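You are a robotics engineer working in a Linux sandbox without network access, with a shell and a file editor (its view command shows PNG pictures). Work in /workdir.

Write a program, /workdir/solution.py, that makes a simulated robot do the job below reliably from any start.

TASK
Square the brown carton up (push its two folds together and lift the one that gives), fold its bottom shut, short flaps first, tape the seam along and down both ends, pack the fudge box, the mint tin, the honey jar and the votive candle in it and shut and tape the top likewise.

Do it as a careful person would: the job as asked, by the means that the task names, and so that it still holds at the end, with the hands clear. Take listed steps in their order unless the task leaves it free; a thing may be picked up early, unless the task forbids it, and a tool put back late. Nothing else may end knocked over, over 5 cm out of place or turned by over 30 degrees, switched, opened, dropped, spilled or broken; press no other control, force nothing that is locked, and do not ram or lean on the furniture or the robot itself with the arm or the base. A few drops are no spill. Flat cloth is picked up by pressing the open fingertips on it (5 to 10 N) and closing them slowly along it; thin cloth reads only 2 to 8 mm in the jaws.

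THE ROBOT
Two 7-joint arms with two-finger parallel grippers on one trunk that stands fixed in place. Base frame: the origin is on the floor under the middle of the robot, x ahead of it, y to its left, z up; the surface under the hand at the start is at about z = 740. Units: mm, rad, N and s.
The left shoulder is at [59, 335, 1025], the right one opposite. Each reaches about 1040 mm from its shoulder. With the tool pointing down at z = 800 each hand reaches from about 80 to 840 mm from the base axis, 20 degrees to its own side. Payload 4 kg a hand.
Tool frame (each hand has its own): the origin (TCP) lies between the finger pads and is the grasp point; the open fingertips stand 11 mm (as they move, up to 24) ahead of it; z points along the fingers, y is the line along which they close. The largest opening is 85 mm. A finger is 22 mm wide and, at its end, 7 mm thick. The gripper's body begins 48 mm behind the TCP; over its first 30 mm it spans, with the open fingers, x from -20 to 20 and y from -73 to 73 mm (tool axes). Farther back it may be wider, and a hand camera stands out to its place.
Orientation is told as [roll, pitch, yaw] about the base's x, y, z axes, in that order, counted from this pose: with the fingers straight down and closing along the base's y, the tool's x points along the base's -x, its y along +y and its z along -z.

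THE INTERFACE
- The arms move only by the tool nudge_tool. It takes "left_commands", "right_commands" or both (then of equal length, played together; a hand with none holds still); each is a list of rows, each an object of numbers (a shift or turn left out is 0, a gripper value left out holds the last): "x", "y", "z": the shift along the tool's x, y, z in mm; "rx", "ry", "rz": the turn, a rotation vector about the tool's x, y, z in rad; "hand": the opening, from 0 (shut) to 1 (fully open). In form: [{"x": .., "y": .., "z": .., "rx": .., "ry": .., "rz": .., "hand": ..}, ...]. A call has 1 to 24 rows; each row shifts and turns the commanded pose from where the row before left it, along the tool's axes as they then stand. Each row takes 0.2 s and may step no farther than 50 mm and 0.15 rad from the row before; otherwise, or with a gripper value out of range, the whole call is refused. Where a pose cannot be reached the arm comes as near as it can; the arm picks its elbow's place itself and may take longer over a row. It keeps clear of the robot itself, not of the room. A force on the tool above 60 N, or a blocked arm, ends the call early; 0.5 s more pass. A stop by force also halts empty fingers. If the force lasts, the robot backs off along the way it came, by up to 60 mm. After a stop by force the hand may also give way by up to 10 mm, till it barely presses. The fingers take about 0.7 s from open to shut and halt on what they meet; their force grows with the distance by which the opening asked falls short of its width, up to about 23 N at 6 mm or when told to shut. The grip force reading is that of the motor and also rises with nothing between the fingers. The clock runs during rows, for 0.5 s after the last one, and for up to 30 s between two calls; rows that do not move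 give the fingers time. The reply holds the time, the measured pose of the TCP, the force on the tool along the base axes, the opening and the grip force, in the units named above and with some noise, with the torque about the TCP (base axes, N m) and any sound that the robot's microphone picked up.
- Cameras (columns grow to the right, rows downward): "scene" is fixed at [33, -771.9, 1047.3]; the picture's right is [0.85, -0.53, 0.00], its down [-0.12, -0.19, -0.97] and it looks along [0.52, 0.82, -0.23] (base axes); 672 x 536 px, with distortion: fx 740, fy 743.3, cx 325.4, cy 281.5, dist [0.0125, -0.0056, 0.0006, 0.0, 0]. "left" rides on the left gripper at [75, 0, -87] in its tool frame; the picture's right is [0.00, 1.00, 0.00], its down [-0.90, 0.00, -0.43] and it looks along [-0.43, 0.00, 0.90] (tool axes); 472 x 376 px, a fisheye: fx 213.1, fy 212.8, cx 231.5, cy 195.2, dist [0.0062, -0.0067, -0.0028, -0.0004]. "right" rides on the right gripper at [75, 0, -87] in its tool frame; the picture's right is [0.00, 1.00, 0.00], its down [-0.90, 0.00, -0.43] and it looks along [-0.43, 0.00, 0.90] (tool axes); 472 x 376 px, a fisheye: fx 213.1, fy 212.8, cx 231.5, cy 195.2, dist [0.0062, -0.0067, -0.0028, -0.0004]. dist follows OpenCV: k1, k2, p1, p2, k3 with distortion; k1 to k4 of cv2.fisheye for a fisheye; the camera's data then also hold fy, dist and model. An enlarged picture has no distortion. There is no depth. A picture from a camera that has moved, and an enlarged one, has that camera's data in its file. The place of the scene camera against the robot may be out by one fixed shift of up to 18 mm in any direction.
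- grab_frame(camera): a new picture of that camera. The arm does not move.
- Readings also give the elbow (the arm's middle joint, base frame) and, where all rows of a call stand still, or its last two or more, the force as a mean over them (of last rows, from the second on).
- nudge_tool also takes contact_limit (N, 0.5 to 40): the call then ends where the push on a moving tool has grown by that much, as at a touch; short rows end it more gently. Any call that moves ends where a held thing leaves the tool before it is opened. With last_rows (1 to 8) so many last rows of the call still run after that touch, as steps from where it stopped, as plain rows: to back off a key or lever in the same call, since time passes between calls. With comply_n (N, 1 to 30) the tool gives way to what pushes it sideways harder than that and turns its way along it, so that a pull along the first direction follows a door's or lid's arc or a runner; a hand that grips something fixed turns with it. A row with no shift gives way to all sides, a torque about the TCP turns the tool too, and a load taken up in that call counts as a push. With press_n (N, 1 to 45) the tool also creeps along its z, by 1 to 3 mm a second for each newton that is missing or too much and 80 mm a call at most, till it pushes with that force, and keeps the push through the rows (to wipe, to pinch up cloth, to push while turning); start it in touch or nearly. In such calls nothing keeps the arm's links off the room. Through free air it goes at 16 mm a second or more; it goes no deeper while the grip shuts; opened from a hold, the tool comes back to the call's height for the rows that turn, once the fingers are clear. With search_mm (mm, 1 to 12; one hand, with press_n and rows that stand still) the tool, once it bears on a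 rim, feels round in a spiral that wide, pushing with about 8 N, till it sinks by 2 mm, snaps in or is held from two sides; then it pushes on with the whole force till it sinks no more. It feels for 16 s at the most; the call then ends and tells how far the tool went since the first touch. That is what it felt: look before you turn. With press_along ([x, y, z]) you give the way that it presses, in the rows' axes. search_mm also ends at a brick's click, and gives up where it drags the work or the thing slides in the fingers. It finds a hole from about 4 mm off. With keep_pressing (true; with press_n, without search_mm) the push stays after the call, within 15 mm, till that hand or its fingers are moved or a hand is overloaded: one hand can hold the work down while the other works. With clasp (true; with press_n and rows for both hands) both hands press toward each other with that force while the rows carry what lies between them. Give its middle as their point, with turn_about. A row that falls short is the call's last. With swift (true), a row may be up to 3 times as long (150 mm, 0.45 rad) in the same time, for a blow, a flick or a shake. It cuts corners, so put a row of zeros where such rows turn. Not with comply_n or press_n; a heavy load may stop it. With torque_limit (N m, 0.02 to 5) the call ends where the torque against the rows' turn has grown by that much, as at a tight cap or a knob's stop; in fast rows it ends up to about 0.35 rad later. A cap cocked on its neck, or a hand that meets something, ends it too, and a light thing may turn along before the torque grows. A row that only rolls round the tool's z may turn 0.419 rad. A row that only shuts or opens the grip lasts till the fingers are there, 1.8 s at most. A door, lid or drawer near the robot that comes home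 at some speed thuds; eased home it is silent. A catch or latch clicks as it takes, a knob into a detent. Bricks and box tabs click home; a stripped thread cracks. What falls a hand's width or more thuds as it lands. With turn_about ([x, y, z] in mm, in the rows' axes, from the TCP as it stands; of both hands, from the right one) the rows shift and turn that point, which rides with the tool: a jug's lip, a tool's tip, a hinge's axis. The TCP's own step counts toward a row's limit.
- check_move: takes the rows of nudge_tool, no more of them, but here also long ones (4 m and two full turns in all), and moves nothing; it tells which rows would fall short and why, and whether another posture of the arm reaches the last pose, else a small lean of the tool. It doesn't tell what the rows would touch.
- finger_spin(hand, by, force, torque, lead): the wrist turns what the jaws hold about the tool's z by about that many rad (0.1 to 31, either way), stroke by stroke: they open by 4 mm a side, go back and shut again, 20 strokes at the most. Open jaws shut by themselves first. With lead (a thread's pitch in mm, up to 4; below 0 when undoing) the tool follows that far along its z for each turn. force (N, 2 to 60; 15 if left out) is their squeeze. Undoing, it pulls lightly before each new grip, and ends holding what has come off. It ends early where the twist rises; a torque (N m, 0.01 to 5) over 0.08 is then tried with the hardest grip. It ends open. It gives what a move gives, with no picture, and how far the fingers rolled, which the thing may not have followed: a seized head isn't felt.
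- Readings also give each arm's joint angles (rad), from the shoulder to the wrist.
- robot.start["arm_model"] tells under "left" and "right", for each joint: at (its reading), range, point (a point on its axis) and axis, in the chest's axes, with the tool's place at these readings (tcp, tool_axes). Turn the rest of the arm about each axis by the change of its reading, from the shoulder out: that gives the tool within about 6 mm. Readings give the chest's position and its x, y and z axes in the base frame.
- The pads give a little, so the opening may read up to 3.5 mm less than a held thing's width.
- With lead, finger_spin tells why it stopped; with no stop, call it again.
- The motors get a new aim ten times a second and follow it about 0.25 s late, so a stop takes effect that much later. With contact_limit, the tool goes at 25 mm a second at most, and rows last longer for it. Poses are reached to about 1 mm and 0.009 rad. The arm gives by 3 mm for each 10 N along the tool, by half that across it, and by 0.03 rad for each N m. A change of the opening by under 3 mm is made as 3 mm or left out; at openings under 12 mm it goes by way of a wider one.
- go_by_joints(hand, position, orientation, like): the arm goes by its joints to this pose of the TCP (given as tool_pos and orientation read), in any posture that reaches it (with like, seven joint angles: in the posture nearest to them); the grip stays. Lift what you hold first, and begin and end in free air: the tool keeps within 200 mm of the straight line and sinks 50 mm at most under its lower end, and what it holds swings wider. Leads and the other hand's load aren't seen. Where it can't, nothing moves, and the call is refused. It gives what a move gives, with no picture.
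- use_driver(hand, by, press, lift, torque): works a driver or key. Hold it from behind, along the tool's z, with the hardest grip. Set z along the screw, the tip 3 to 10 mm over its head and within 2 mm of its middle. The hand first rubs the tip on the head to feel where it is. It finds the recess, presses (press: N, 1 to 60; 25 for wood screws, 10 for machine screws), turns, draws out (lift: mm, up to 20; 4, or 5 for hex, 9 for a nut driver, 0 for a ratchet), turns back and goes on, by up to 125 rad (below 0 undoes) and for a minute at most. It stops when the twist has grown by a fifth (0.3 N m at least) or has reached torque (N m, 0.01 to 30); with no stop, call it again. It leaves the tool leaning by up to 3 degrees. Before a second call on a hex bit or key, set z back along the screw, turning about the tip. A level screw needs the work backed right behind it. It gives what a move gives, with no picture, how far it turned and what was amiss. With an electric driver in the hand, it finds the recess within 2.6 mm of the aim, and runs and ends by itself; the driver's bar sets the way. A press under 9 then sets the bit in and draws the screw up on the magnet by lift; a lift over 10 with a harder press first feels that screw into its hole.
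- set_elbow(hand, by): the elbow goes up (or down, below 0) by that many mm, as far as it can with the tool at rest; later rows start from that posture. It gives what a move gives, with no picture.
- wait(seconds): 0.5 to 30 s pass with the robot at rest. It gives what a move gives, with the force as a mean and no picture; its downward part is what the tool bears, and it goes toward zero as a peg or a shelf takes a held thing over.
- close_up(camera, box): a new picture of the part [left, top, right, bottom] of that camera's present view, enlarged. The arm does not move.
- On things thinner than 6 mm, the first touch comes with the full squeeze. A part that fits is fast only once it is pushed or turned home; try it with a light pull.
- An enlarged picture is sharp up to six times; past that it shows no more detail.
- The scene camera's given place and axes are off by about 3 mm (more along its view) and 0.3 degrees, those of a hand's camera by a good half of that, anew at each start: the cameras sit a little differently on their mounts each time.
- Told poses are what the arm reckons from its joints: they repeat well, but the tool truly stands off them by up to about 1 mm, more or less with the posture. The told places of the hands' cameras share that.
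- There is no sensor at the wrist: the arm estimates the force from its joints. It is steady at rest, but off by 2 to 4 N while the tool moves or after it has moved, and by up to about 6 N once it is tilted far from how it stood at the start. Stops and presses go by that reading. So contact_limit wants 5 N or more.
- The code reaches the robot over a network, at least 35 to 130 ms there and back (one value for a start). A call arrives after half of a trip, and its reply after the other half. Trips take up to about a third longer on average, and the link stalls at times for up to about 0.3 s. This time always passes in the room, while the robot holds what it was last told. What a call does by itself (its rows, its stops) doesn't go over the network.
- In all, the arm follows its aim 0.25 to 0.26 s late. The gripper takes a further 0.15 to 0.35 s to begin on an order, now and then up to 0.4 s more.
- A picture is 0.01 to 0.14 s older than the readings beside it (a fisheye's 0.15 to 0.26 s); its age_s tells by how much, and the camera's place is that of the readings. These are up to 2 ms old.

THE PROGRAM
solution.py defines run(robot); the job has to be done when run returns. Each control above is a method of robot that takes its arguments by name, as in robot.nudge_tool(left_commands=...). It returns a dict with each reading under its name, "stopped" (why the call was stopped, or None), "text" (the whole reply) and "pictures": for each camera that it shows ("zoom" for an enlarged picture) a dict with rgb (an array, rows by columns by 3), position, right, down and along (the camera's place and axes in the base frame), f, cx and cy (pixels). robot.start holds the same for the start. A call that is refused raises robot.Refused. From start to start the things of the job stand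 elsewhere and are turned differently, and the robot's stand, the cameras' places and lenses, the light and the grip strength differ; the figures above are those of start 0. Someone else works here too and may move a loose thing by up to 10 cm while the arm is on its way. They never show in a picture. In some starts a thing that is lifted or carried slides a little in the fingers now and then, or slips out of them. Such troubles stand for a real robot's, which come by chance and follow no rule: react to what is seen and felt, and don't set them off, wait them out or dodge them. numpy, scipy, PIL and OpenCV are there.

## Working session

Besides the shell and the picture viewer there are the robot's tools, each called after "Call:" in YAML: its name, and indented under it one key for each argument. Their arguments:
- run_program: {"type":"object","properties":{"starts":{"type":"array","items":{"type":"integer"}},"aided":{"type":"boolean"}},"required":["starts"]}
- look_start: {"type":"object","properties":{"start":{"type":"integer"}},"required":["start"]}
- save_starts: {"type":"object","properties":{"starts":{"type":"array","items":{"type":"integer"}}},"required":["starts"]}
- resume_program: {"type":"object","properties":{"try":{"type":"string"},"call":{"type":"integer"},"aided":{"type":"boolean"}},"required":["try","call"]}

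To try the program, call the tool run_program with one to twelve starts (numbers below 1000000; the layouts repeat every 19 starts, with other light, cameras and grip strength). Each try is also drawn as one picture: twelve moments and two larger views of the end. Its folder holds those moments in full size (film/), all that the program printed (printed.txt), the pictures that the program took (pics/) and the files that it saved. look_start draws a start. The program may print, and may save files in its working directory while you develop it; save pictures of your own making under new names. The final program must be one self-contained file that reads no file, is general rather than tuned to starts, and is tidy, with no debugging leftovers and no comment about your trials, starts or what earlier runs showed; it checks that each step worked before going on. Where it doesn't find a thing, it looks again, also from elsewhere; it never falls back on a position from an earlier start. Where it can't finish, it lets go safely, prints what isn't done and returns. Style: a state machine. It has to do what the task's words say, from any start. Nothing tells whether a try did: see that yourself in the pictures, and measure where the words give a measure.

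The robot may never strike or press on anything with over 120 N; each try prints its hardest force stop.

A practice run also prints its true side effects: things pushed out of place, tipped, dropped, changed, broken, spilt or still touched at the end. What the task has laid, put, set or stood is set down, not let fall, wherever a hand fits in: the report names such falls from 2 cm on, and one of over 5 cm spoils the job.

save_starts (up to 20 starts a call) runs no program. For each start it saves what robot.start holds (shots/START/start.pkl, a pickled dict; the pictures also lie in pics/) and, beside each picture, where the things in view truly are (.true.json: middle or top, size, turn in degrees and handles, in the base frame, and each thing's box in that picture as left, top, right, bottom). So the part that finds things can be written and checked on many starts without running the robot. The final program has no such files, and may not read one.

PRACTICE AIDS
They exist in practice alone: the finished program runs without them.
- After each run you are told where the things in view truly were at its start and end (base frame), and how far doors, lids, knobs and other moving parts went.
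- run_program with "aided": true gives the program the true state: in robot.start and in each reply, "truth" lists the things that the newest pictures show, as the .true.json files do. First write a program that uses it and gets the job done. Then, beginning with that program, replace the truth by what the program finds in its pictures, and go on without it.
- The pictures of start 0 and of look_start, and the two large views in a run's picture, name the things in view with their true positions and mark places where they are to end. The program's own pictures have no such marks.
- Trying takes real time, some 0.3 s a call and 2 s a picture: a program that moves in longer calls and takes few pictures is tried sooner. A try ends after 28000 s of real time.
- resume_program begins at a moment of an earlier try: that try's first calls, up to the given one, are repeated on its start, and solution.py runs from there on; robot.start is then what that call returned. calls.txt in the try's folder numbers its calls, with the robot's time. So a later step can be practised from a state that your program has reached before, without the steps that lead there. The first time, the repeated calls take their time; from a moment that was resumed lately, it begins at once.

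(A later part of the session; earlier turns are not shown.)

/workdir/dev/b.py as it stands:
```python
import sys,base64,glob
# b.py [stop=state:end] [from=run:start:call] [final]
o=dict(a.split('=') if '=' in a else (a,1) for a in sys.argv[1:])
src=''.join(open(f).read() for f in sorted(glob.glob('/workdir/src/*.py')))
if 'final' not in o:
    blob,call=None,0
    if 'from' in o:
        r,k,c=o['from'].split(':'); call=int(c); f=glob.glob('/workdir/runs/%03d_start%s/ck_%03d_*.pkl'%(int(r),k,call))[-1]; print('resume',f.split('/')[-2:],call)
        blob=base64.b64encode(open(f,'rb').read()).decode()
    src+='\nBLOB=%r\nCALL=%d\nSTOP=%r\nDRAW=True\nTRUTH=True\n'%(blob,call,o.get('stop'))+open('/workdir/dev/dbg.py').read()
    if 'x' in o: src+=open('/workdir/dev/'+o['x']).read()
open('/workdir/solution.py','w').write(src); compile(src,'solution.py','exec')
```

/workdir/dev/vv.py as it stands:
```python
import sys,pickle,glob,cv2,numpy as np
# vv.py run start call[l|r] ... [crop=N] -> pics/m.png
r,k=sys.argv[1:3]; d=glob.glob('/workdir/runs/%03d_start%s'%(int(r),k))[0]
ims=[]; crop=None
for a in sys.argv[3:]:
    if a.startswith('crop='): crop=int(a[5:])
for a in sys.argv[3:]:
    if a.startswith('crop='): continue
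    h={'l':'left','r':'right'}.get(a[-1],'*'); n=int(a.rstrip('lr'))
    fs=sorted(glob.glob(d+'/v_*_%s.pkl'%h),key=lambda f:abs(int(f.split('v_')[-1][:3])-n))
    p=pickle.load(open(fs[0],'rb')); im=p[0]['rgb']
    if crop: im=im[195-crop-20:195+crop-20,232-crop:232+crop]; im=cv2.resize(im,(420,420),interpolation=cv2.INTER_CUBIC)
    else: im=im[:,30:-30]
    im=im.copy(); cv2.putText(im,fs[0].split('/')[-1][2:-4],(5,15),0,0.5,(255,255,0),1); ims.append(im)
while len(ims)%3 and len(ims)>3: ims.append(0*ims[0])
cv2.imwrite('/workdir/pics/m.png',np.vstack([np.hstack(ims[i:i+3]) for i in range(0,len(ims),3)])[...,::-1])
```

```bash
cd /workdir; grep -E "LAID|inside|SETBACK|ROOM" runs/066_start56/log.txt | cut -c1-120; cp -r src src_066; python3 dev/b.py; cd dev; OMP_NUM_THREADS=1 python3 fake.py 0 5 2>&1 | cut -c1-300
```

```text
   ROOM mint tin right 105 16.2 [305.4 -90.1   1.2]
    LAID mint tin None [ 419. -292.  760.] yaw -122.0 tilt 180
   inside 0.76
   ROOM honey jar left 315 33.6 [517.8  86.1  -1.7]
    LAID honey jar None [ 478. -200.  769.] yaw -11.0 tilt 13
   inside 1.00
   ROOM votive candle right 45 45.7 [509.4  -9.4   1.6]
    LAID votive candle None [ 475. -245.  766.] yaw 53.0 tilt 9
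   inside 0.51
0/0 st(440 -200) arms=147@t:lay_tape:1583 llim=4@t:tip_gun:1477 lj6=11@b:square_up:1206 rlim=0@b:stand_up:1270 rj6=38@t:fold_long:1345 ['joints r b fold_long', 'joints r b check_tape', 'joints r t check_tape'] []
5/0 st(450 -250) llim=2@t:tip_gun:1477 lj6=20@b:square_up:1206 rlim=0@b:stand_up:1270 rj6=7@t:pack:1783 ['joints r b check_tape', 'joints r t check_tape'] []
```

Call:
run_program:
  starts: [57,60,61,63,64,67,68,69,70,71,72,73]

```text
start 57: the program ran to its end; ended at 60 s after 68 calls; force stops 0; side effects: none; picture: runs/067_start57/film.png
truly, at the start (base frame, mm): brown carton middle [431.0, -118.0, 742.0], turned -86.0 degrees; fudge box middle [534.0, 71.0, 755.0], turned -25.0 degrees; brown carton inside top [386.0, -121.0, 818.0], turned -86.0 degrees; mint tin middle [408.0, 101.0, 752.0], turned 139.0 degrees; honey jar middle [459.0, 184.0, 761.0], turned -97.0 degrees; votive candle middle [539.0, 175.0, 759.0], turned -90.0 degrees; brown carton back wall middle [442.0, -268.0, 751.0], turned to 178.0 degrees (shut 90.0, open 0.0); brown carton left wall middle [428.0, -83.0, 748.0], turned to 2.0 degrees (shut 90.0, open 0.0); brown carton back bottom flap middle [353.0, -274.0, 751.0], turned to 0.0 degrees (shut 90.0, open 0.0); brown carton front bottom flap middle [342.0, -125.0, 742.0], turned to 0.0 degrees (shut 90.0, open 0.0); brown carton left bottom flap middle [343.0, -89.0, 748.0], turned to 0.0 degrees (shut 90.0, open 0.0); brown carton back top flap middle [530.0, -261.0, 751.0], turned to 0.0 degrees (shut 90.0, open 0.0); brown carton front top flap middle [519.0, -112.0, 742.0], turned to 0.0 degrees (shut 90.0, open 0.0); brown carton left top flap middle [513.0, -77.0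, 748.0], turned to 0.0 degrees (shut 90.0, open 0.0); brown carton right wall middle [444.0, -303.0, 744.0], turned to 2.0 degrees (shut 90.0, open 0.0); brown carton right bottom flap middle [360.0, -309.0, 744.0], turned to -0.0 degrees (shut 90.0, open 0.0)
truly, at the end (base frame, mm): brown carton middle [431.0, -118.0, 742.0], turned -86.0 degrees; fudge box middle [534.0, 71.0, 755.0], turned -25.0 degrees; brown carton inside top [386.0, -121.0, 818.0], turned -86.0 degrees; mint tin middle [408.0, 101.0, 752.0], turned 139.0 degrees; honey jar middle [459.0, 184.0, 761.0], turned -97.0 degrees; votive candle middle [539.0, 175.0, 759.0], turned -90.0 degrees; brown carton back wall middle [442.0, -268.0, 751.0], turned to 178.0 degrees (shut 90.0, open 0.0); brown carton back bottom flap middle [353.0, -274.0, 751.0], turned to 0.0 degrees (shut 90.0, open 0.0); brown carton front bottom flap middle [342.0, -125.0, 742.0], turned to 0.0 degrees (shut 90.0, open 0.0); brown carton left wall middle [428.0, -83.0, 748.0], turned to 2.0 degrees (shut 90.0, open 0.0); brown carton left bottom flap middle [343.0, -89.0, 748.0], turned to 0.0 degrees (shut 90.0, open 0.0); brown carton right wall middle [444.0, -303.0, 744.0], turned to 2.0 degrees (shut 90.0, open 0.0); brown carton right bottom flap middle [360.0, -309.0, 744.0], turned to -0.0 degrees (shut 90.0, open 0.0); brown carton back top flap middle [530.0, -261.0, 751.0], turned to 0.0 degrees (shut 90.0, open 0.0); brown carton front top flap middle [519.0, -112.0, 742.0], turned to 0.0 degrees (shut 90.0, open 0.0); brown carton left top flap middle [513.0, -77.0, 748.0], turned to 0.0 degrees (shut 90.0, open 0.0)
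truly, parts that move: brown carton back wall turns from 90 (shut) to 0 (open) degrees: 178 at the start, 178 to 178 on the way, 178 at the end; brown carton left wall turns from 90 (shut) to 0 (open) degrees: 2 at the start, 2 to 2 on the way, 2 at the end; brown carton back bottom flap turns from 90 (shut) to 0 (open) degrees: 0 at the start, 0 to 0 on the way, 0 at the end; brown carton front bottom flap turns from 90 (shut) to 0 (open) degrees: 0 at the start, 0 to 0 on the way, 0 at the end; brown carton left bottom flap turns from 90 (shut) to 0 (open) degrees: 0 at the start, 0 to 0 on the way, 0 at the end; brown carton back top flap turns from 90 (shut) to 0 (open) degrees: 0 at the start, 0 to 0 on the way, 0 at the end; brown carton front top flap turns from 90 (shut) to 0 (open) degrees: 0 at the start, 0 to 0 on the way, 0 at the end; brown carton left top flap turns from 90 (shut) to 0 (open) degrees: 0 at the start, 0 to 0 on the way, 0 at the end
survey (bottom): the table is not in view
survey (bottom): the table is not in view
survey (bottom): the table is not in view
survey (bottom): the table is not in view
survey (bottom): the table is not in view
survey (bottom): the table is not in view
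survey (bottom): the table is not in view
survey (bottom): the table is not in view
survey (bottom): the table is not in view
Not done: square the carton up, fold the bottom shut, tape the bottom, turn the carton over, pack the fudge box, pack the mint tin, pack the honey jar, pack the votive candle, fold the top shut, tape the top

start 60: the program ran to its end; ended at 699 s after 372 calls; force stops 0; side effects: none; picture: runs/067_start60/film.png
truly, at the start (base frame, mm): brown carton middle [392.0, -99.0, 742.0], turned -86.0 degrees; fudge box middle [490.0, 198.0, 755.0], turned 110.0 degrees; brown carton inside top [348.0, -103.0, 818.0], turned -86.0 degrees; mint tin middle [384.0, 156.0, 752.0], turned -149.0 degrees; honey jar middle [376.0, 245.0, 761.0], turned 41.0 degrees; votive candle middle [620.0, 64.0, 759.0], turned -145.0 degrees; brown carton back top flap middle [492.0, -242.0, 751.0], turned to 0.0 degrees (shut 90.0, open 0.0); brown carton front top flap middle [481.0, -93.0, 742.0], turned to 0.0 degrees (shut 90.0, open 0.0); brown carton left top flap middle [474.0, -58.0, 748.0], turned to 0.0 degrees (shut 90.0, open 0.0); brown carton back wall middle [403.0, -249.0, 751.0], turned to 178.0 degrees (shut 90.0, open 0.0); brown carton left wall middle [389.0, -64.0, 748.0], turned to 2.0 degrees (shut 90.0, open 0.0); brown carton back bottom flap middle [315.0, -256.0, 751.0], turned to 0.0 degrees (shut 90.0, open 0.0); brown carton front bottom flap middle [303.0, -106.0, 742.0], turned to 0.0 degrees (shut 90.0, open 0.0); brown carton left bottom flap middle [305.0, -71.0, 748.0], turned to 0.0 degrees (shut 90.0, open 0.0); leaflet middle [817.0, -114.0, 873.0], turned -91.0 degrees; green tape gun middle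 [556.0, -506.0, 769.0], turned 3.0 degrees
truly, at the end (base frame, mm): brown carton middle [519.0, -194.0, 792.0], turned -89.0 degrees; green tape gun middle [560.0, -504.0, 769.0], turned 2.0 degrees; brown carton left top flap middle [442.0, -126.0, 838.0], turned to 91.2 degrees (shut 90.0, open 0.0); brown carton right top flap middle [442.0, -273.0, 839.0], turned to 90.7 degrees (shut 90.0, open 0.0); brown carton left wall middle [439.0, -88.0, 792.0], turned to 87.5 degrees (shut 90.0, open 0.0); brown carton right wall middle [445.0, -311.0, 792.0], turned to 87.5 degrees (shut 90.0, open 0.0); brown carton back top flap middle [403.0, -204.0, 843.0], turned to 90.2 degrees (shut 90.0, open 0.0); brown carton front top flap middle [480.0, -195.0, 843.0], turned to 90.3 degrees (shut 90.0, open 0.0)
truly, parts that move: brown carton back top flap turns from 90 (shut) to 0 (open) degrees: 0 at the start, 0 to 90.4 on the way, 90.2 at the end; brown carton front top flap turns from 90 (shut) to 0 (open) degrees: 0 at the start, 0 to 90.4 on the way, 90.3 at the end; brown carton left top flap turns from 90 (shut) to 0 (open) degrees: 0 at the start, 0 to 151.7 on the way, 91.2 at the end; brown carton back wall turns from 90 (shut) to 0 (open) degrees: 178 at the start, 45 to 178 on the way, 92.5 at the end; brown carton left wall turns from 90 (shut) to 0 (open) degrees: 2 at the start, 2 to 135 on the way, 87.5 at the end; brown carton back bottom flap turns from 90 (shut) to 0 (open) degrees: 0 at the start, 0 to 90.4 on the way, 90 at the end; brown carton front bottom flap turns from 90 (shut) to 0 (open) degrees: 0 at the start, 0 to 90.4 on the way, 90 at the end; brown carton left bottom flap turns from 90 (shut) to 0 (open) degrees: 0 at the start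, 0 to 152.8 on the way, 89.7 at the end
The carton is packed and taped.

start 61: the program ran to its end; ended at 761 s after 383 calls; force stops 0; side effects: none; picture: runs/067_start61/film.png
truly, at the start (base frame, mm): brown carton middle [374.0, -35.0, 742.0], turned -92.0 degrees; fudge box middle [603.0, 212.0, 755.0], turned 156.0 degrees; brown carton inside top [330.0, -33.0, 818.0], turned -92.0 degrees; mint tin middle [361.0, 170.0, 752.0], turned -12.0 degrees; honey jar middle [269.0, 194.0, 761.0], turned -107.0 degrees; votive candle middle [381.0, 281.0, 759.0], turned 18.0 degrees; leaflet middle [671.0, -88.0, 873.0], turned -92.0 degrees; brown carton back top flap middle [458.0, -188.0, 751.0], turned to 0.0 degrees (shut 90.0, open 0.0); brown carton front top flap middle [463.0, -38.0, 742.0], turned to 0.0 degrees (shut 90.0, open 0.0); brown carton back wall middle [369.0, -185.0, 751.0], turned to 178.0 degrees (shut 90.0, open 0.0); brown carton left top flap middle [460.0, -3.0, 748.0], turned to 0.0 degrees (shut 90.0, open 0.0); brown carton left wall middle [375.0, 0.0, 748.0], turned to 2.0 degrees (shut 90.0, open 0.0); brown carton back bottom flap middle [281.0, -182.0, 751.0], turned to 0.0 degrees (shut 90.0, open 0.0); green tape gun middle [415.0, -397.0, 769.0], turned -4.0 degrees; brown carton front bottom flap middle [286.0, -32.0, 742.0], turned to 0.0 degrees (shut 90.0, open 0.0); brown carton left bottom flap middle [291.0, 3.0, 748.0], turned to 0.0 degrees (shut 90.0, open 0.0)
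truly, at the end (base frame, mm): brown carton middle [471.0, -154.0, 792.0], turned -89.0 degrees; green tape gun middle [419.0, -398.0, 769.0], turned -5.0 degrees; brown carton left top flap middle [394.0, -84.0, 838.0], turned to 91.5 degrees (shut 90.0, open 0.0); brown carton right top flap middle [393.0, -232.0, 839.0], turned to 90.7 degrees (shut 90.0, open 0.0); brown carton left wall middle [392.0, -46.0, 792.0], turned to 87.4 degrees (shut 90.0, open 0.0); brown carton right wall middle [395.0, -270.0, 792.0], turned to 87.4 degrees (shut 90.0, open 0.0); brown carton back top flap middle [355.0, -162.0, 843.0], turned to 90.2 degrees (shut 90.0, open 0.0); brown carton front top flap middle [432.0, -154.0, 843.0], turned to 90.3 degrees (shut 90.0, open 0.0)
truly, parts that move: brown carton back top flap turns from 90 (shut) to 0 (open) degrees: 0 at the start, 0 to 90.3 on the way, 90.2 at the end; brown carton front top flap turns from 90 (shut) to 0 (open) degrees: 0 at the start, 0 to 90.4 on the way, 90.3 at the end; brown carton back wall turns from 90 (shut) to 0 (open) degrees: 178 at the start, 45 to 178 on the way, 92.6 at the end; brown carton left top flap turns from 90 (shut) to 0 (open) degrees: 0 at the start, 0 to 152 on the way, 91.5 at the end; brown carton left wall turns from 90 (shut) to 0 (open) degrees: 2 at the start, 2 to 135 on the way, 87.4 at the end; brown carton back bottom flap turns from 90 (shut) to 0 (open) degrees: 0 at the start, 0 to 90.4 on the way, 90 at the end; brown carton front bottom flap turns from 90 (shut) to 0 (open) degrees: 0 at the start, 0 to 90.4 on the way, 90 at the end; brown carton left bottom flap turns from 90 (shut) to 0 (open) degrees: 0 at the start, 0 to 152.1 on the way, 89.7 at the end
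The carton is packed and taped.

start 63: the program ran to its end; ended at 695 s after 362 calls; force stops 0; side effects: none; picture: runs/067_start63/film.png
truly, at the start (base frame, mm): brown carton middle [435.0, -125.0, 742.0], turned -90.0 degrees; fudge box middle [465.0, 105.0, 755.0], turned -112.0 degrees; brown carton inside top [390.0, -125.0, 818.0], turned -90.0 degrees; mint tin middle [608.0, -8.0, 752.0], turned -43.0 degrees; honey jar middle [637.0, 164.0, 761.0], turned -59.0 degrees; votive candle middle [367.0, 227.0, 759.0], turned -26.0 degrees; brown carton back top flap middle [524.0, -275.0, 751.0], turned to 0.0 degrees (shut 90.0, open 0.0); brown carton back wall middle [435.0, -275.0, 751.0], turned to 178.0 degrees (shut 90.0, open 0.0); brown carton right top flap middle [520.0, -310.0, 744.0], turned to -0.0 degrees (shut 90.0, open 0.0); brown carton right wall middle [435.0, -310.0, 744.0], turned to 2.0 degrees (shut 90.0, open 0.0); brown carton back bottom flap middle [346.0, -275.0, 751.0], turned to 0.0 degrees (shut 90.0, open 0.0); brown carton front top flap middle [524.0, -125.0, 742.0], turned to 0.0 degrees (shut 90.0, open 0.0); brown carton right bottom flap middle [350.0, -310.0, 744.0], turned to -0.0 degrees (shut 90.0, open 0.0); brown carton left top flap middle [520.0, -90.0, 748.0], turned to 0.0 degrees (shut 90.0, open 0.0); brown carton left wall middle [435.0, -90.0, 748.0], turned to 2.0 degrees (shut 90.0, open 0.0); brown carton front bottom flap middle [346.0, -125.0, 742.0], turned to 0.0 degrees (shut 90.0, open 0.0)
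truly, at the end (base frame, mm): brown carton middle [521.0, -194.0, 792.0], turned -89.0 degrees; green tape gun middle [445.0, -536.0, 769.0], turned 9.0 degrees; brown carton left top flap middle [444.0, -125.0, 839.0], turned to 90.8 degrees (shut 90.0, open 0.0); brown carton right top flap middle [445.0, -273.0, 839.0], turned to 90.7 degrees (shut 90.0, open 0.0); brown carton left wall middle [442.0, -87.0, 792.0], turned to 87.4 degrees (shut 90.0, open 0.0); brown carton right wall middle [447.0, -311.0, 792.0], turned to 87.4 degrees (shut 90.0, open 0.0); brown carton back top flap middle [406.0, -203.0, 843.0], turned to 90.2 degrees (shut 90.0, open 0.0); brown carton front top flap middle [483.0, -195.0, 843.0], turned to 90.3 degrees (shut 90.0, open 0.0)
truly, parts that move: brown carton back top flap turns from 90 (shut) to 0 (open) degrees: 0 at the start, 0 to 90.3 on the way, 90.2 at the end; brown carton back wall turns from 90 (shut) to 0 (open) degrees: 178 at the start, 45 to 178 on the way, 92.6 at the end; brown carton right top flap turns from 90 (shut) to 0 (open) degrees: -0 at the start, -0 to 150.7 on the way, 90.7 at the end; brown carton right wall turns from 90 (shut) to 0 (open) degrees: 2 at the start, 2 to 135 on the way, 87.4 at the end; brown carton back bottom flap turns from 90 (shut) to 0 (open) degrees: 0 at the start, 0 to 90.4 on the way, 90 at the end; brown carton front top flap turns from 90 (shut) to 0 (open) degrees: 0 at the start, 0 to 90.3 on the way, 90.3 at the end; brown carton right bottom flap turns from 90 (shut) to 0 (open) degrees: -0 at the start, -0 to 152 on the way, 89.7 at the end; brown carton left top flap turns from 90 (shut) to 0 (open) degrees: 0 at the start, 0 to 150.9 on the way, 90.8 at the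 end
The carton is packed and taped.

start 64: the program ran to its end; ended at 713 s after 373 calls; force stops 0; side effects: none; picture: runs/067_start64/film.png
truly, at the start (base frame, mm): brown carton middle [502.0, -146.0, 742.0], turned -113.0 degrees; fudge box middle [540.0, 170.0, 755.0], turned 110.0 degrees; brown carton inside top [461.0, -129.0, 818.0], turned -113.0 degrees; mint tin middle [455.0, 71.0, 752.0], turned -73.0 degrees; honey jar middle [565.0, 45.0, 761.0], turned 3.0 degrees; votive candle middle [656.0, 103.0, 759.0], turned 38.0 degrees; brown carton back wall middle [444.0, -284.0, 751.0], turned to 178.0 degrees (shut 90.0, open 0.0); brown carton back top flap middle [525.0, -319.0, 751.0], turned to 0.0 degrees (shut 90.0, open 0.0); brown carton left wall middle [516.0, -114.0, 748.0], turned to 2.0 degrees (shut 90.0, open 0.0); brown carton front top flap middle [584.0, -181.0, 742.0], turned to 0.0 degrees (shut 90.0, open 0.0); brown carton left top flap middle [594.0, -147.0, 748.0], turned to 0.0 degrees (shut 90.0, open 0.0); brown carton back bottom flap middle [362.0, -249.0, 751.0], turned to 0.0 degrees (shut 90.0, open 0.0); brown carton front bottom flap middle [421.0, -111.0, 742.0], turned to 0.0 degrees (shut 90.0, open 0.0); brown carton left bottom flap middle [438.0, -81.0, 748.0], turned to 0.0 degrees (shut 90.0, open 0.0); brown carton right bottom flap middle [352.0, -283.0, 744.0], turned to -0.0 degrees (shut 90.0, open 0.0); leaflet middle [854.0, -205.0, 873.0], turned -88.0 degrees
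truly, at the end (base frame, mm): brown carton middle [513.0, -194.0, 792.0], turned -88.0 degrees; brown carton left top flap middle [435.0, -126.0, 839.0], turned to 90.6 degrees (shut 90.0, open 0.0); brown carton right top flap middle [437.0, -273.0, 839.0], turned to 90.7 degrees (shut 90.0, open 0.0); brown carton left wall middle [432.0, -88.0, 792.0], turned to 87.6 degrees (shut 90.0, open 0.0); green tape gun middle [560.0, -676.0, 769.0], turned 29.0 degrees; brown carton right wall middle [440.0, -311.0, 792.0], turned to 87.6 degrees (shut 90.0, open 0.0); brown carton back top flap middle [397.0, -204.0, 843.0], turned to 90.1 degrees (shut 90.0, open 0.0); brown carton front top flap middle [474.0, -195.0, 843.0], turned to 90.3 degrees (shut 90.0, open 0.0)
truly, parts that move: brown carton back wall turns from 90 (shut) to 0 (open) degrees: 178 at the start, 45 to 178 on the way, 92.4 at the end; brown carton back top flap turns from 90 (shut) to 0 (open) degrees: 0 at the start, 0 to 90.4 on the way, 90.1 at the end; brown carton left wall turns from 90 (shut) to 0 (open) degrees: 2 at the start, 2 to 135 on the way, 87.6 at the end; brown carton front top flap turns from 90 (shut) to 0 (open) degrees: 0 at the start, 0 to 90.3 on the way, 90.3 at the end; brown carton left top flap turns from 90 (shut) to 0 (open) degrees: 0 at the start, 0 to 150.7 on the way, 90.6 at the end; brown carton back bottom flap turns from 90 (shut) to 0 (open) degrees: 0 at the start, 0 to 90.4 on the way, 90 at the end; brown carton front bottom flap turns from 90 (shut) to 0 (open) degrees: 0 at the start, 0 to 90.4 on the way, 90 at the end; brown carton left bottom flap turns from 90 (shut) to 0 (open) degrees: 0 at the start, 0 to 150.8 on the way, 89.7 at the end
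The carton is packed and taped.

start 67: the program ran to its end; ended at 738 s after 371 calls; force stops 0; side effects: none; picture: runs/067_start67/film.png
truly, at the start (base frame, mm): brown carton middle [494.0, -64.0, 742.0], turned -96.0 degrees; fudge box middle [672.0, 163.0, 755.0], turned -94.0 degrees; brown carton inside top [450.0, -59.0, 818.0], turned -96.0 degrees; mint tin middle [508.0, 191.0, 752.0], turned 98.0 degrees; honey jar middle [660.0, 296.0, 761.0], turned 48.0 degrees; votive candle middle [502.0, 307.0, 759.0], turned 74.0 degrees; brown carton back wall middle [478.0, -213.0, 751.0], turned to 178.0 degrees (shut 90.0, open 0.0); brown carton back top flap middle [566.0, -223.0, 751.0], turned to 0.0 degrees (shut 90.0, open 0.0); brown carton right wall middle [474.0, -248.0, 744.0], turned to 2.0 degrees (shut 90.0, open 0.0); brown carton right top flap middle [559.0, -257.0, 744.0], turned to -0.0 degrees (shut 90.0, open 0.0); brown carton back bottom flap middle [390.0, -204.0, 751.0], turned to 0.0 degrees (shut 90.0, open 0.0); brown carton right bottom flap middle [390.0, -239.0, 744.0], turned to -0.0 degrees (shut 90.0, open 0.0); brown carton front top flap middle [582.0, -74.0, 742.0], turned to 0.0 degrees (shut 90.0, open 0.0); brown carton left wall middle [498.0, -29.0, 748.0], turned to 2.0 degrees (shut 90.0, open 0.0); brown carton left top flap middle [582.0, -38.0, 748.0], turned to 0.0 degrees (shut 90.0, open 0.0); brown carton front bottom flap middle [406.0, -55.0, 742.0], turned to 0.0 degrees (shut 90.0, open 0.0)
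truly, at the end (base frame, mm): brown carton middle [517.0, -184.0, 792.0], turned -89.0 degrees; brown carton right top flap middle [440.0, -263.0, 839.0], turned to 90.7 degrees (shut 90.0, open 0.0); brown carton left top flap middle [440.0, -116.0, 839.0], turned to 90.5 degrees (shut 90.0, open 0.0); brown carton right wall middle [443.0, -301.0, 792.0], turned to 87.4 degrees (shut 90.0, open 0.0); brown carton left wall middle [437.0, -78.0, 792.0], turned to 87.4 degrees (shut 90.0, open 0.0); green tape gun middle [577.0, -411.0, 769.0], turned -7.0 degrees; brown carton back top flap middle [401.0, -194.0, 843.0], turned to 90.1 degrees (shut 90.0, open 0.0); brown carton front top flap middle [478.0, -185.0, 843.0], turned to 90.3 degrees (shut 90.0, open 0.0); brown carton back wall middle [363.0, -195.0, 792.0], turned to 92.6 degrees (shut 90.0, open 0.0)
truly, parts that move: brown carton back wall turns from 90 (shut) to 0 (open) degrees: 178 at the start, 45 to 178 on the way, 92.6 at the end; brown carton back top flap turns from 90 (shut) to 0 (open) degrees: 0 at the start, 0 to 90.3 on the way, 90.1 at the end; brown carton right wall turns from 90 (shut) to 0 (open) degrees: 2 at the start, 2 to 135 on the way, 87.4 at the end; brown carton right top flap turns from 90 (shut) to 0 (open) degrees: -0 at the start, -0 to 150.7 on the way, 90.7 at the end; brown carton back bottom flap turns from 90 (shut) to 0 (open) degrees: 0 at the start, 0 to 90.4 on the way, 90 at the end; brown carton right bottom flap turns from 90 (shut) to 0 (open) degrees: -0 at the start, -0 to 153.5 on the way, 89.7 at the end; brown carton front top flap turns from 90 (shut) to 0 (open) degrees: 0 at the start, 0 to 90.3 on the way, 90.3 at the end; brown carton left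 wall turns from 90 (shut) to 0 (open) degrees: 2 at the start, 2 to 135 on the way, 87.4 at the end
The carton is packed and taped.

start 68: the program ran to its end; ended at 746 s after 375 calls; force stops 0; side effects: none; picture: runs/067_start68/film.png
truly, at the start (base frame, mm): brown carton middle [345.0, -185.0, 742.0], turned -77.0 degrees; fudge box middle [286.0, 29.0, 755.0], turned -17.0 degrees; brown carton inside top [302.0, -195.0, 818.0], turned -77.0 degrees; mint tin middle [517.0, 77.0, 752.0], turned -99.0 degrees; honey jar middle [345.0, 124.0, 761.0], turned -25.0 degrees; votive candle middle [482.0, -32.0, 759.0], turned -95.0 degrees; brown carton right top flap middle [471.0, -345.0, 744.0], turned to -0.0 degrees (shut 90.0, open 0.0); brown carton back top flap middle [466.0, -310.0, 751.0], turned to 0.0 degrees (shut 90.0, open 0.0); green tape gun middle [391.0, -519.0, 769.0], turned -16.0 degrees; leaflet middle [720.0, -260.0, 873.0], turned -90.0 degrees; brown carton right wall middle [388.0, -365.0, 744.0], turned to 2.0 degrees (shut 90.0, open 0.0); brown carton back wall middle [380.0, -331.0, 751.0], turned to 178.0 degrees (shut 90.0, open 0.0); brown carton left top flap middle [420.0, -131.0, 748.0], turned to 0.0 degrees (shut 90.0, open 0.0); brown carton left wall middle [337.0, -151.0, 748.0], turned to 2.0 degrees (shut 90.0, open 0.0); brown carton front top flap middle [431.0, -164.0, 742.0], turned to 0.0 degrees (shut 90.0, open 0.0); brown carton right bottom flap middle [305.0, -384.0, 744.0], turned to -0.0 degrees (shut 90.0, open 0.0)
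truly, at the end (base frame, mm): brown carton middle [527.0, -224.0, 792.0], turned -91.0 degrees; green tape gun middle [391.0, -519.0, 769.0], turned -17.0 degrees; brown carton right top flap middle [448.0, -300.0, 839.0], turned to 90.6 degrees (shut 90.0, open 0.0); brown carton right wall middle [449.0, -338.0, 792.0], turned to 87.4 degrees (shut 90.0, open 0.0); brown carton left top flap middle [453.0, -153.0, 838.0], turned to 91.5 degrees (shut 90.0, open 0.0); brown carton left wall middle [452.0, -114.0, 792.0], turned to 87.4 degrees (shut 90.0, open 0.0); brown carton back top flap middle [412.0, -229.0, 843.0], turned to 90.1 degrees (shut 90.0, open 0.0); brown carton right bottom flap middle [448.0, -300.0, 745.0], turned to 89.7 degrees (shut 90.0, open 0.0); brown carton front top flap middle [489.0, -224.0, 843.0], turned to 90.3 degrees (shut 90.0, open 0.0)
truly, parts that move: brown carton right top flap turns from 90 (shut) to 0 (open) degrees: -0 at the start, -0 to 150.5 on the way, 90.6 at the end; brown carton back top flap turns from 90 (shut) to 0 (open) degrees: 0 at the start, 0 to 90.3 on the way, 90.1 at the end; brown carton right wall turns from 90 (shut) to 0 (open) degrees: 2 at the start, 2 to 135 on the way, 87.4 at the end; brown carton back wall turns from 90 (shut) to 0 (open) degrees: 178 at the start, 45 to 178 on the way, 92.6 at the end; brown carton left top flap turns from 90 (shut) to 0 (open) degrees: 0 at the start, 0 to 152.1 on the way, 91.5 at the end; brown carton left wall turns from 90 (shut) to 0 (open) degrees: 2 at the start, 2 to 135 on the way, 87.4 at the end; brown carton front top flap turns from 90 (shut) to 0 (open) degrees: 0 at the start, -0.9 to 90.3 on the way, 90.3 at the end; brown carton right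 bottom flap turns from 90 (shut) to 0 (open) degrees: -0 at the start, -0 to 153.3 on the way, 89.7 at the end
The carton is packed and taped.

start 69: the program ran to its end; ended at 731 s after 366 calls; force stops 0; side effects: none; picture: runs/067_start69/film.png
truly, at the start (base frame, mm): brown carton middle [538.0, -158.0, 742.0], turned -90.0 degrees; fudge box middle [675.0, 30.0, 755.0], turned -12.0 degrees; brown carton inside top [493.0, -158.0, 818.0], turned -90.0 degrees; mint tin middle [417.0, 68.0, 752.0], turned -161.0 degrees; honey jar middle [363.0, -56.0, 761.0], turned 69.0 degrees; votive candle middle [446.0, 232.0, 759.0], turned -146.0 degrees; brown carton back bottom flap middle [448.0, -308.0, 751.0], turned to 0.0 degrees (shut 90.0, open 0.0); brown carton right bottom flap middle [452.0, -343.0, 744.0], turned to -0.0 degrees (shut 90.0, open 0.0); brown carton back wall middle [537.0, -308.0, 751.0], turned to 178.0 degrees (shut 90.0, open 0.0); brown carton front bottom flap middle [449.0, -158.0, 742.0], turned to 0.0 degrees (shut 90.0, open 0.0); brown carton back top flap middle [626.0, -309.0, 751.0], turned to 0.0 degrees (shut 90.0, open 0.0); brown carton left bottom flap middle [453.0, -123.0, 748.0], turned to 0.0 degrees (shut 90.0, open 0.0); green tape gun middle [513.0, -517.0, 769.0], turned 8.0 degrees; brown carton left wall middle [538.0, -123.0, 748.0], turned to 2.0 degrees (shut 90.0, open 0.0); brown carton left top flap middle [623.0, -124.0, 748.0], turned to 0.0 degrees (shut 90.0, open 0.0); brown carton front top flap middle [627.0, -159.0, 742.0], turned to 0.0 degrees (shut 90.0, open 0.0)
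truly, at the end (base frame, mm): brown carton middle [526.0, -255.0, 792.0], turned -90.0 degrees; green tape gun middle [523.0, -518.0, 769.0], turned 8.0 degrees; brown carton right top flap middle [447.0, -332.0, 839.0], turned to 90.6 degrees (shut 90.0, open 0.0); brown carton left top flap middle [450.0, -185.0, 838.0], turned to 92.0 degrees (shut 90.0, open 0.0); brown carton right wall middle [448.0, -370.0, 792.0], turned to 87.5 degrees (shut 90.0, open 0.0); brown carton left wall middle [449.0, -146.0, 792.0], turned to 87.5 degrees (shut 90.0, open 0.0); brown carton back top flap middle [410.0, -261.0, 843.0], turned to 90.1 degrees (shut 90.0, open 0.0); brown carton front top flap middle [487.0, -255.0, 843.0], turned to 90.4 degrees (shut 90.0, open 0.0)
truly, parts that move: brown carton back bottom flap turns from 90 (shut) to 0 (open) degrees: 0 at the start, 0 to 90.4 on the way, 90 at the end; brown carton right bottom flap turns from 90 (shut) to 0 (open) degrees: -0 at the start, -0 to 154 on the way, 89.7 at the end; brown carton back wall turns from 90 (shut) to 0 (open) degrees: 178 at the start, 45 to 178 on the way, 92.5 at the end; brown carton front bottom flap turns from 90 (shut) to 0 (open) degrees: 0 at the start, 0 to 90.3 on the way, 90 at the end; brown carton back top flap turns from 90 (shut) to 0 (open) degrees: 0 at the start, 0 to 90.3 on the way, 90.1 at the end; brown carton left bottom flap turns from 90 (shut) to 0 (open) degrees: 0 at the start, 0 to 150.5 on the way, 89.7 at the end; brown carton left wall turns from 90 (shut) to 0 (open) degrees: 2 at the start, 2 to 135 on the way, 87.5 at the end; brown carton left top flap turns from 90 (shut) to 0 (open) degrees: 0 at the start, 0 to 152.8 on the way, 92 at the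 end
The carton is packed and taped.

start 70: the program ran to its end; ended at 851 s after 452 calls; force stops 0; side effects: none; picture: runs/067_start70/film.png
truly, at the start (base frame, mm): brown carton middle [344.0, -186.0, 742.0], turned -71.0 degrees; fudge box middle [607.0, 204.0, 755.0], turned -28.0 degrees; brown carton inside top [301.0, -200.0, 818.0], turned -71.0 degrees; mint tin middle [345.0, 160.0, 752.0], turned -91.0 degrees; honey jar middle [438.0, 36.0, 761.0], turned -8.0 degrees; votive candle middle [536.0, -82.0, 759.0], turned 161.0 degrees; green tape gun middle [430.0, -526.0, 769.0], turned 24.0 degrees; brown carton back top flap middle [476.0, -299.0, 751.0], turned to 0.0 degrees (shut 90.0, open 0.0); brown carton back wall middle [392.0, -328.0, 751.0], turned to 178.0 degrees (shut 90.0, open 0.0); brown carton back bottom flap middle [307.0, -356.0, 751.0], turned to 0.0 degrees (shut 90.0, open 0.0); brown carton front top flap middle [428.0, -157.0, 742.0], turned to 0.0 degrees (shut 90.0, open 0.0); brown carton left top flap middle [413.0, -125.0, 748.0], turned to 0.0 degrees (shut 90.0, open 0.0); leaflet middle [721.0, -124.0, 873.0], turned -98.0 degrees; brown carton left wall middle [332.0, -152.0, 748.0], turned to 2.0 degrees (shut 90.0, open 0.0); brown carton front bottom flap middle [259.0, -214.0, 742.0], turned to 0.0 degrees (shut 90.0, open 0.0)
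truly, at the end (base frame, mm): brown carton middle [488.0, -254.0, 792.0], turned -90.0 degrees; green tape gun middle [435.0, -524.0, 769.0], turned 23.0 degrees; brown carton right top flap middle [410.0, -332.0, 839.0], turned to 90.5 degrees (shut 90.0, open 0.0); brown carton left top flap middle [413.0, -184.0, 838.0], turned to 92.1 degrees (shut 90.0, open 0.0); brown carton right wall middle [412.0, -370.0, 792.0], turned to 87.5 degrees (shut 90.0, open 0.0); brown carton left wall middle [411.0, -146.0, 792.0], turned to 87.5 degrees (shut 90.0, open 0.0); brown carton back top flap middle [373.0, -261.0, 843.0], turned to 90.2 degrees (shut 90.0, open 0.0); brown carton front top flap middle [450.0, -255.0, 843.0], turned to 90.4 degrees (shut 90.0, open 0.0)
truly, parts that move: brown carton back top flap turns from 90 (shut) to 0 (open) degrees: 0 at the start, 0 to 90.3 on the way, 90.2 at the end; brown carton back wall turns from 90 (shut) to 0 (open) degrees: 178 at the start, 45 to 178 on the way, 92.5 at the end; brown carton back bottom flap turns from 90 (shut) to 0 (open) degrees: 0 at the start, 0 to 90.3 on the way, 90 at the end; brown carton front top flap turns from 90 (shut) to 0 (open) degrees: 0 at the start, -0.7 to 90.4 on the way, 90.4 at the end; brown carton left top flap turns from 90 (shut) to 0 (open) degrees: 0 at the start, 0 to 153.3 on the way, 92.1 at the end; brown carton left wall turns from 90 (shut) to 0 (open) degrees: 2 at the start, 2 to 135 on the way, 87.5 at the end; brown carton front bottom flap turns from 90 (shut) to 0 (open) degrees: 0 at the start, 0 to 90.4 on the way, 90 at the end; brown carton left bottom flap turns from 90 (shut) to 0 (open) degrees: 0 at the start, 0 to 152.5 on the way, 89.7 at the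 end
pack (top): the fudge box has been moved
check_tape (top): the tape does not lie on the seam
The carton is packed and taped.

start 71: the program ran to its end; ended at 731 s after 389 calls; force stops 0; side effects: none; picture: runs/067_start71/film.png
truly, at the start (base frame, mm): brown carton middle [324.0, -93.0, 742.0], turned -72.0 degrees; fudge box middle [590.0, 67.0, 755.0], turned 159.0 degrees; brown carton inside top [281.0, -107.0, 818.0], turned -72.0 degrees; mint tin middle [319.0, 152.0, 752.0], turned 27.0 degrees; honey jar middle [421.0, 113.0, 761.0], turned -176.0 degrees; votive candle middle [372.0, 280.0, 759.0], turned -97.0 degrees; leaflet middle [670.0, -221.0, 873.0], turned -87.0 degrees; brown carton back top flap middle [454.0, -209.0, 751.0], turned to 0.0 degrees (shut 90.0, open 0.0); brown carton right top flap middle [461.0, -243.0, 744.0], turned to -0.0 degrees (shut 90.0, open 0.0); brown carton back wall middle [370.0, -236.0, 751.0], turned to 178.0 degrees (shut 90.0, open 0.0); brown carton front top flap middle [408.0, -66.0, 742.0], turned to 0.0 degrees (shut 90.0, open 0.0); brown carton right wall middle [381.0, -270.0, 744.0], turned to 2.0 degrees (shut 90.0, open 0.0); brown carton left top flap middle [394.0, -34.0, 748.0], turned to 0.0 degrees (shut 90.0, open 0.0); brown carton left wall middle [313.0, -60.0, 748.0], turned to 2.0 degrees (shut 90.0, open 0.0); brown carton back bottom flap middle [285.0, -263.0, 751.0], turned to 0.0 degrees (shut 90.0, open 0.0); brown carton right bottom flap middle [300.0, -296.0, 744.0], turned to -0.0 degrees (shut 90.0, open 0.0)
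truly, at the end (base frame, mm): brown carton middle [466.0, -192.0, 792.0], turned -89.0 degrees; green tape gun middle [422.0, -567.0, 769.0], turned -6.0 degrees; brown carton right top flap middle [389.0, -271.0, 839.0], turned to 90.5 degrees (shut 90.0, open 0.0); brown carton left top flap middle [389.0, -123.0, 838.0], turned to 92.1 degrees (shut 90.0, open 0.0); brown carton right wall middle [391.0, -309.0, 792.0], turned to 87.4 degrees (shut 90.0, open 0.0); brown carton left wall middle [386.0, -85.0, 792.0], turned to 87.4 degrees (shut 90.0, open 0.0); brown carton back top flap middle [350.0, -201.0, 843.0], turned to 90.2 degrees (shut 90.0, open 0.0); brown carton front top flap middle [427.0, -193.0, 843.0], turned to 90.4 degrees (shut 90.0, open 0.0)
truly, parts that move: brown carton back top flap turns from 90 (shut) to 0 (open) degrees: 0 at the start, 0 to 90.4 on the way, 90.2 at the end; brown carton right top flap turns from 90 (shut) to 0 (open) degrees: -0 at the start, -0 to 149.9 on the way, 90.5 at the end; brown carton back wall turns from 90 (shut) to 0 (open) degrees: 178 at the start, 45 to 178 on the way, 92.6 at the end; brown carton front top flap turns from 90 (shut) to 0 (open) degrees: 0 at the start, 0 to 90.4 on the way, 90.4 at the end; brown carton right wall turns from 90 (shut) to 0 (open) degrees: 2 at the start, 2 to 135 on the way, 87.4 at the end; brown carton left top flap turns from 90 (shut) to 0 (open) degrees: 0 at the start, 0 to 153 on the way, 92.1 at the end; brown carton left wall turns from 90 (shut) to 0 (open) degrees: 2 at the start, 2 to 135 on the way, 87.4 at the end; brown carton back bottom flap turns from 90 (shut) to 0 (open) degrees: 0 at the start, 0 to 90.4 on the way, 90 at the end
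tape (top): the tape gun slipped out of the right hand
The carton is packed and taped.

start 72: the program ran to its end; ended at 714 s after 371 calls; force stops 0; side effects: none; picture: runs/067_start72/film.png
truly, at the start (base frame, mm): brown carton middle [485.0, -157.0, 742.0], turned -80.0 degrees; fudge box middle [581.0, 67.0, 755.0], turned 152.0 degrees; brown carton inside top [441.0, -165.0, 818.0], turned -80.0 degrees; mint tin middle [319.0, 51.0, 752.0], turned -99.0 degrees; honey jar middle [428.0, 45.0, 761.0], turned -162.0 degrees; votive candle middle [312.0, 131.0, 759.0], turned 59.0 degrees; brown carton back wall middle [511.0, -304.0, 751.0], turned to 178.0 degrees (shut 90.0, open 0.0); brown carton right wall middle [518.0, -339.0, 744.0], turned to 2.0 degrees (shut 90.0, open 0.0); brown carton right bottom flap middle [434.0, -354.0, 744.0], turned to -0.0 degrees (shut 90.0, open 0.0); brown carton back bottom flap middle [424.0, -320.0, 751.0], turned to 0.0 degrees (shut 90.0, open 0.0); brown carton right top flap middle [601.0, -323.0, 744.0], turned to -0.0 degrees (shut 90.0, open 0.0); brown carton back top flap middle [599.0, -288.0, 751.0], turned to 0.0 degrees (shut 90.0, open 0.0); green tape gun middle [425.0, -534.0, 769.0], turned 15.0 degrees; brown carton front bottom flap middle [397.0, -172.0, 742.0], turned to 0.0 degrees (shut 90.0, open 0.0); brown carton front top flap middle [572.0, -141.0, 742.0], turned to 0.0 degrees (shut 90.0, open 0.0); leaflet middle [798.0, -253.0, 873.0], turned -75.0 degrees
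truly, at the end (base frame, mm): brown carton middle [527.0, -195.0, 792.0], turned -89.0 degrees; green tape gun middle [427.0, -532.0, 769.0], turned 15.0 degrees; brown carton right top flap middle [449.0, -273.0, 839.0], turned to 90.7 degrees (shut 90.0, open 0.0); brown carton left top flap middle [451.0, -125.0, 838.0], turned to 91.4 degrees (shut 90.0, open 0.0); brown carton right wall middle [451.0, -311.0, 792.0], turned to 87.4 degrees (shut 90.0, open 0.0); brown carton left wall middle [449.0, -87.0, 792.0], turned to 87.4 degrees (shut 90.0, open 0.0); brown carton back top flap middle [411.0, -203.0, 843.0], turned to 90.2 degrees (shut 90.0, open 0.0); brown carton front top flap middle [489.0, -196.0, 843.0], turned to 90.3 degrees (shut 90.0, open 0.0); brown carton back wall middle [373.0, -203.0, 792.0], turned to 92.6 degrees (shut 90.0, open 0.0)
truly, parts that move: brown carton back wall turns from 90 (shut) to 0 (open) degrees: 178 at the start, 45 to 178 on the way, 92.6 at the end; brown carton right wall turns from 90 (shut) to 0 (open) degrees: 2 at the start, 2 to 135 on the way, 87.4 at the end; brown carton right bottom flap turns from 90 (shut) to 0 (open) degrees: -0 at the start, -0 to 153.6 on the way, 89.7 at the end; brown carton back bottom flap turns from 90 (shut) to 0 (open) degrees: 0 at the start, 0 to 90.4 on the way, 90 at the end; brown carton right top flap turns from 90 (shut) to 0 (open) degrees: -0 at the start, -0 to 150.6 on the way, 90.7 at the end; brown carton back top flap turns from 90 (shut) to 0 (open) degrees: 0 at the start, 0 to 90.3 on the way, 90.2 at the end; brown carton front bottom flap turns from 90 (shut) to 0 (open) degrees: 0 at the start, 0 to 90.3 on the way, 90 at the end; brown carton front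 top flap turns from 90 (shut) to 0 (open) degrees: 0 at the start, 0 to 90.3 on the way, 90.3 at the end
The carton is packed and taped.

start 73: the program ran to its end; ended at 695 s after 363 calls; force stops 0; side effects: none; picture: runs/067_start73/film.png
truly, at the start (base frame, mm): brown carton middle [445.0, -203.0, 742.0], turned -88.0 degrees; fudge box middle [530.0, 53.0, 755.0], turned -156.0 degrees; brown carton inside top [401.0, -205.0, 818.0], turned -88.0 degrees; mint tin middle [419.0, 113.0, 752.0], turned 61.0 degrees; honey jar middle [504.0, 241.0, 761.0], turned -96.0 degrees; votive candle middle [416.0, -25.0, 759.0], turned 36.0 degrees; leaflet middle [706.0, -241.0, 873.0], turned -90.0 degrees; brown carton back top flap middle [540.0, -350.0, 751.0], turned to 0.0 degrees (shut 90.0, open 0.0); brown carton right top flap middle [537.0, -385.0, 744.0], turned to -0.0 degrees (shut 90.0, open 0.0); brown carton back wall middle [451.0, -353.0, 751.0], turned to 178.0 degrees (shut 90.0, open 0.0); brown carton front top flap middle [534.0, -200.0, 742.0], turned to 0.0 degrees (shut 90.0, open 0.0); brown carton right wall middle [452.0, -388.0, 744.0], turned to 2.0 degrees (shut 90.0, open 0.0); brown carton left top flap middle [529.0, -165.0, 748.0], turned to 0.0 degrees (shut 90.0, open 0.0); brown carton left wall middle [444.0, -168.0, 748.0], turned to 2.0 degrees (shut 90.0, open 0.0); brown carton back bottom flap middle [362.0, -356.0, 751.0], turned to 0.0 degrees (shut 90.0, open 0.0); brown carton right bottom flap middle [367.0, -391.0, 744.0], turned to -0.0 degrees (shut 90.0, open 0.0)
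truly, at the end (base frame, mm): brown carton middle [516.0, -222.0, 792.0], turned -88.0 degrees; green tape gun middle [476.0, -575.0, 769.0], turned -1.0 degrees; brown carton left top flap middle [438.0, -154.0, 838.0], turned to 91.2 degrees (shut 90.0, open 0.0); brown carton right top flap middle [440.0, -301.0, 839.0], turned to 90.7 degrees (shut 90.0, open 0.0); brown carton left wall middle [435.0, -116.0, 792.0], turned to 87.5 degrees (shut 90.0, open 0.0); brown carton right wall middle [443.0, -340.0, 792.0], turned to 87.5 degrees (shut 90.0, open 0.0); brown carton back top flap middle [401.0, -232.0, 843.0], turned to 90.2 degrees (shut 90.0, open 0.0); brown carton front top flap middle [478.0, -223.0, 843.0], turned to 90.3 degrees (shut 90.0, open 0.0)
truly, parts that move: brown carton back top flap turns from 90 (shut) to 0 (open) degrees: 0 at the start, 0 to 90.4 on the way, 90.2 at the end; brown carton right top flap turns from 90 (shut) to 0 (open) degrees: -0 at the start, -0 to 150.6 on the way, 90.7 at the end; brown carton back wall turns from 90 (shut) to 0 (open) degrees: 178 at the start, 45 to 178 on the way, 92.5 at the end; brown carton front top flap turns from 90 (shut) to 0 (open) degrees: 0 at the start, -0.1 to 90.4 on the way, 90.3 at the end; brown carton right wall turns from 90 (shut) to 0 (open) degrees: 2 at the start, 2 to 135 on the way, 87.5 at the end; brown carton left top flap turns from 90 (shut) to 0 (open) degrees: 0 at the start, 0 to 151.8 on the way, 91.2 at the end; brown carton left wall turns from 90 (shut) to 0 (open) degrees: 2 at the start, 2 to 135 on the way, 87.5 at the end; brown carton back bottom flap turns from 90 (shut) to 0 (open) degrees: 0 at the start, 0 to 90.4 on the way, 90 at the end
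The carton is packed and taped.
```

```bash
cd /workdir; ls runs/067_start57/pics | head -5; python3 - <<'EOF'
import cv2,glob,numpy as np
fs=sorted(glob.glob('/workdir/runs/067_start57/pics/*.png'))
ims=[cv2.imread(f) for f in fs if 'left' in f][:1]+[cv2.imread(f) for f in fs if 'right' in f][:2]
cv2.imwrite('/workdir/pics/m.png',np.hstack([i[:,30:-30] for i in ims]))
for i in ims:
    p=i[60:110,200:260].reshape(-1,3)[:,::-1].astype(float)+2; print(np.median(p,axis=0))
EOF
grep -E "taped|SETBACK" runs/067_start70/log.txt
```

```text
000_left.json
000_left.png
000_right.json
000_right.png
000_scene.json
[143. 160. 127.]
[162. 119.  77.]
[188. 134.  85.]
   taped 1.00
   taped 1.00
   taped 1.00
SETBACK Setback('the fudge box has been moved')
   taped 0.78
SETBACK Setback('the tape does not lie on the seam')
   taped 1.00
   taped 1.00
   taped 1.00
```

View /workdir/pics/m.png

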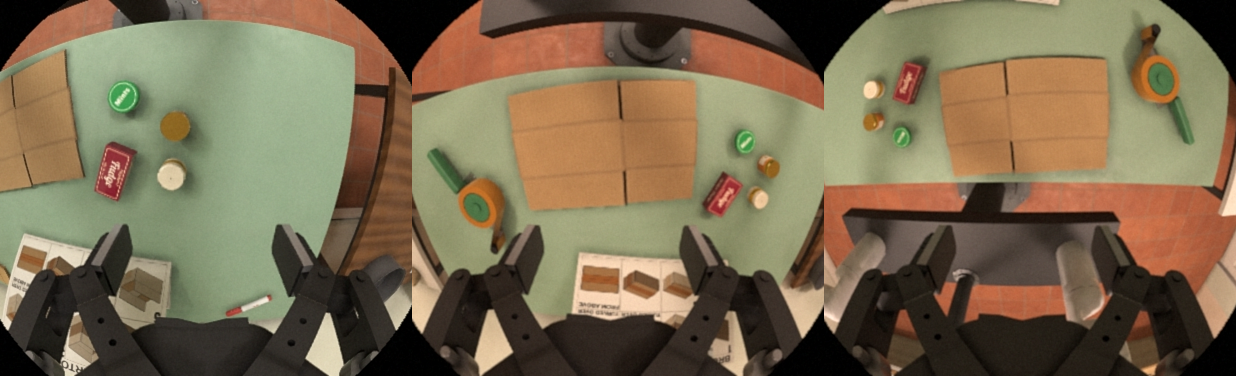

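```bash
cd /workdir; grep -B12 -A1 "taped 0.78" runs/067_start70/log.txt | grep -E "pic|fit|STATE" | cut -c1-150; n=$(grep -B12 "taped 0.78" runs/067_start70/log.txt | grep "pic right" | sed -E 's/ #([0-9]+).*/\1/' | head -2 | tr '\n' ' '); echo $n; set -- $n; python3 dev/vv.py 67 70 ${1}r $(( $1 + 6 ))l 444r crop=130; ls shots | wc -l
```

```text
 #375 pic right 
   fit roof_shape [ 412.5 -255.4    0.8   86.5   84.8] s0.82 d [0.2 0.3 0.1 1.5 1.3]
 #377 pic right 
 #380 pic left 
 #381 pic right 
375 377
19
```

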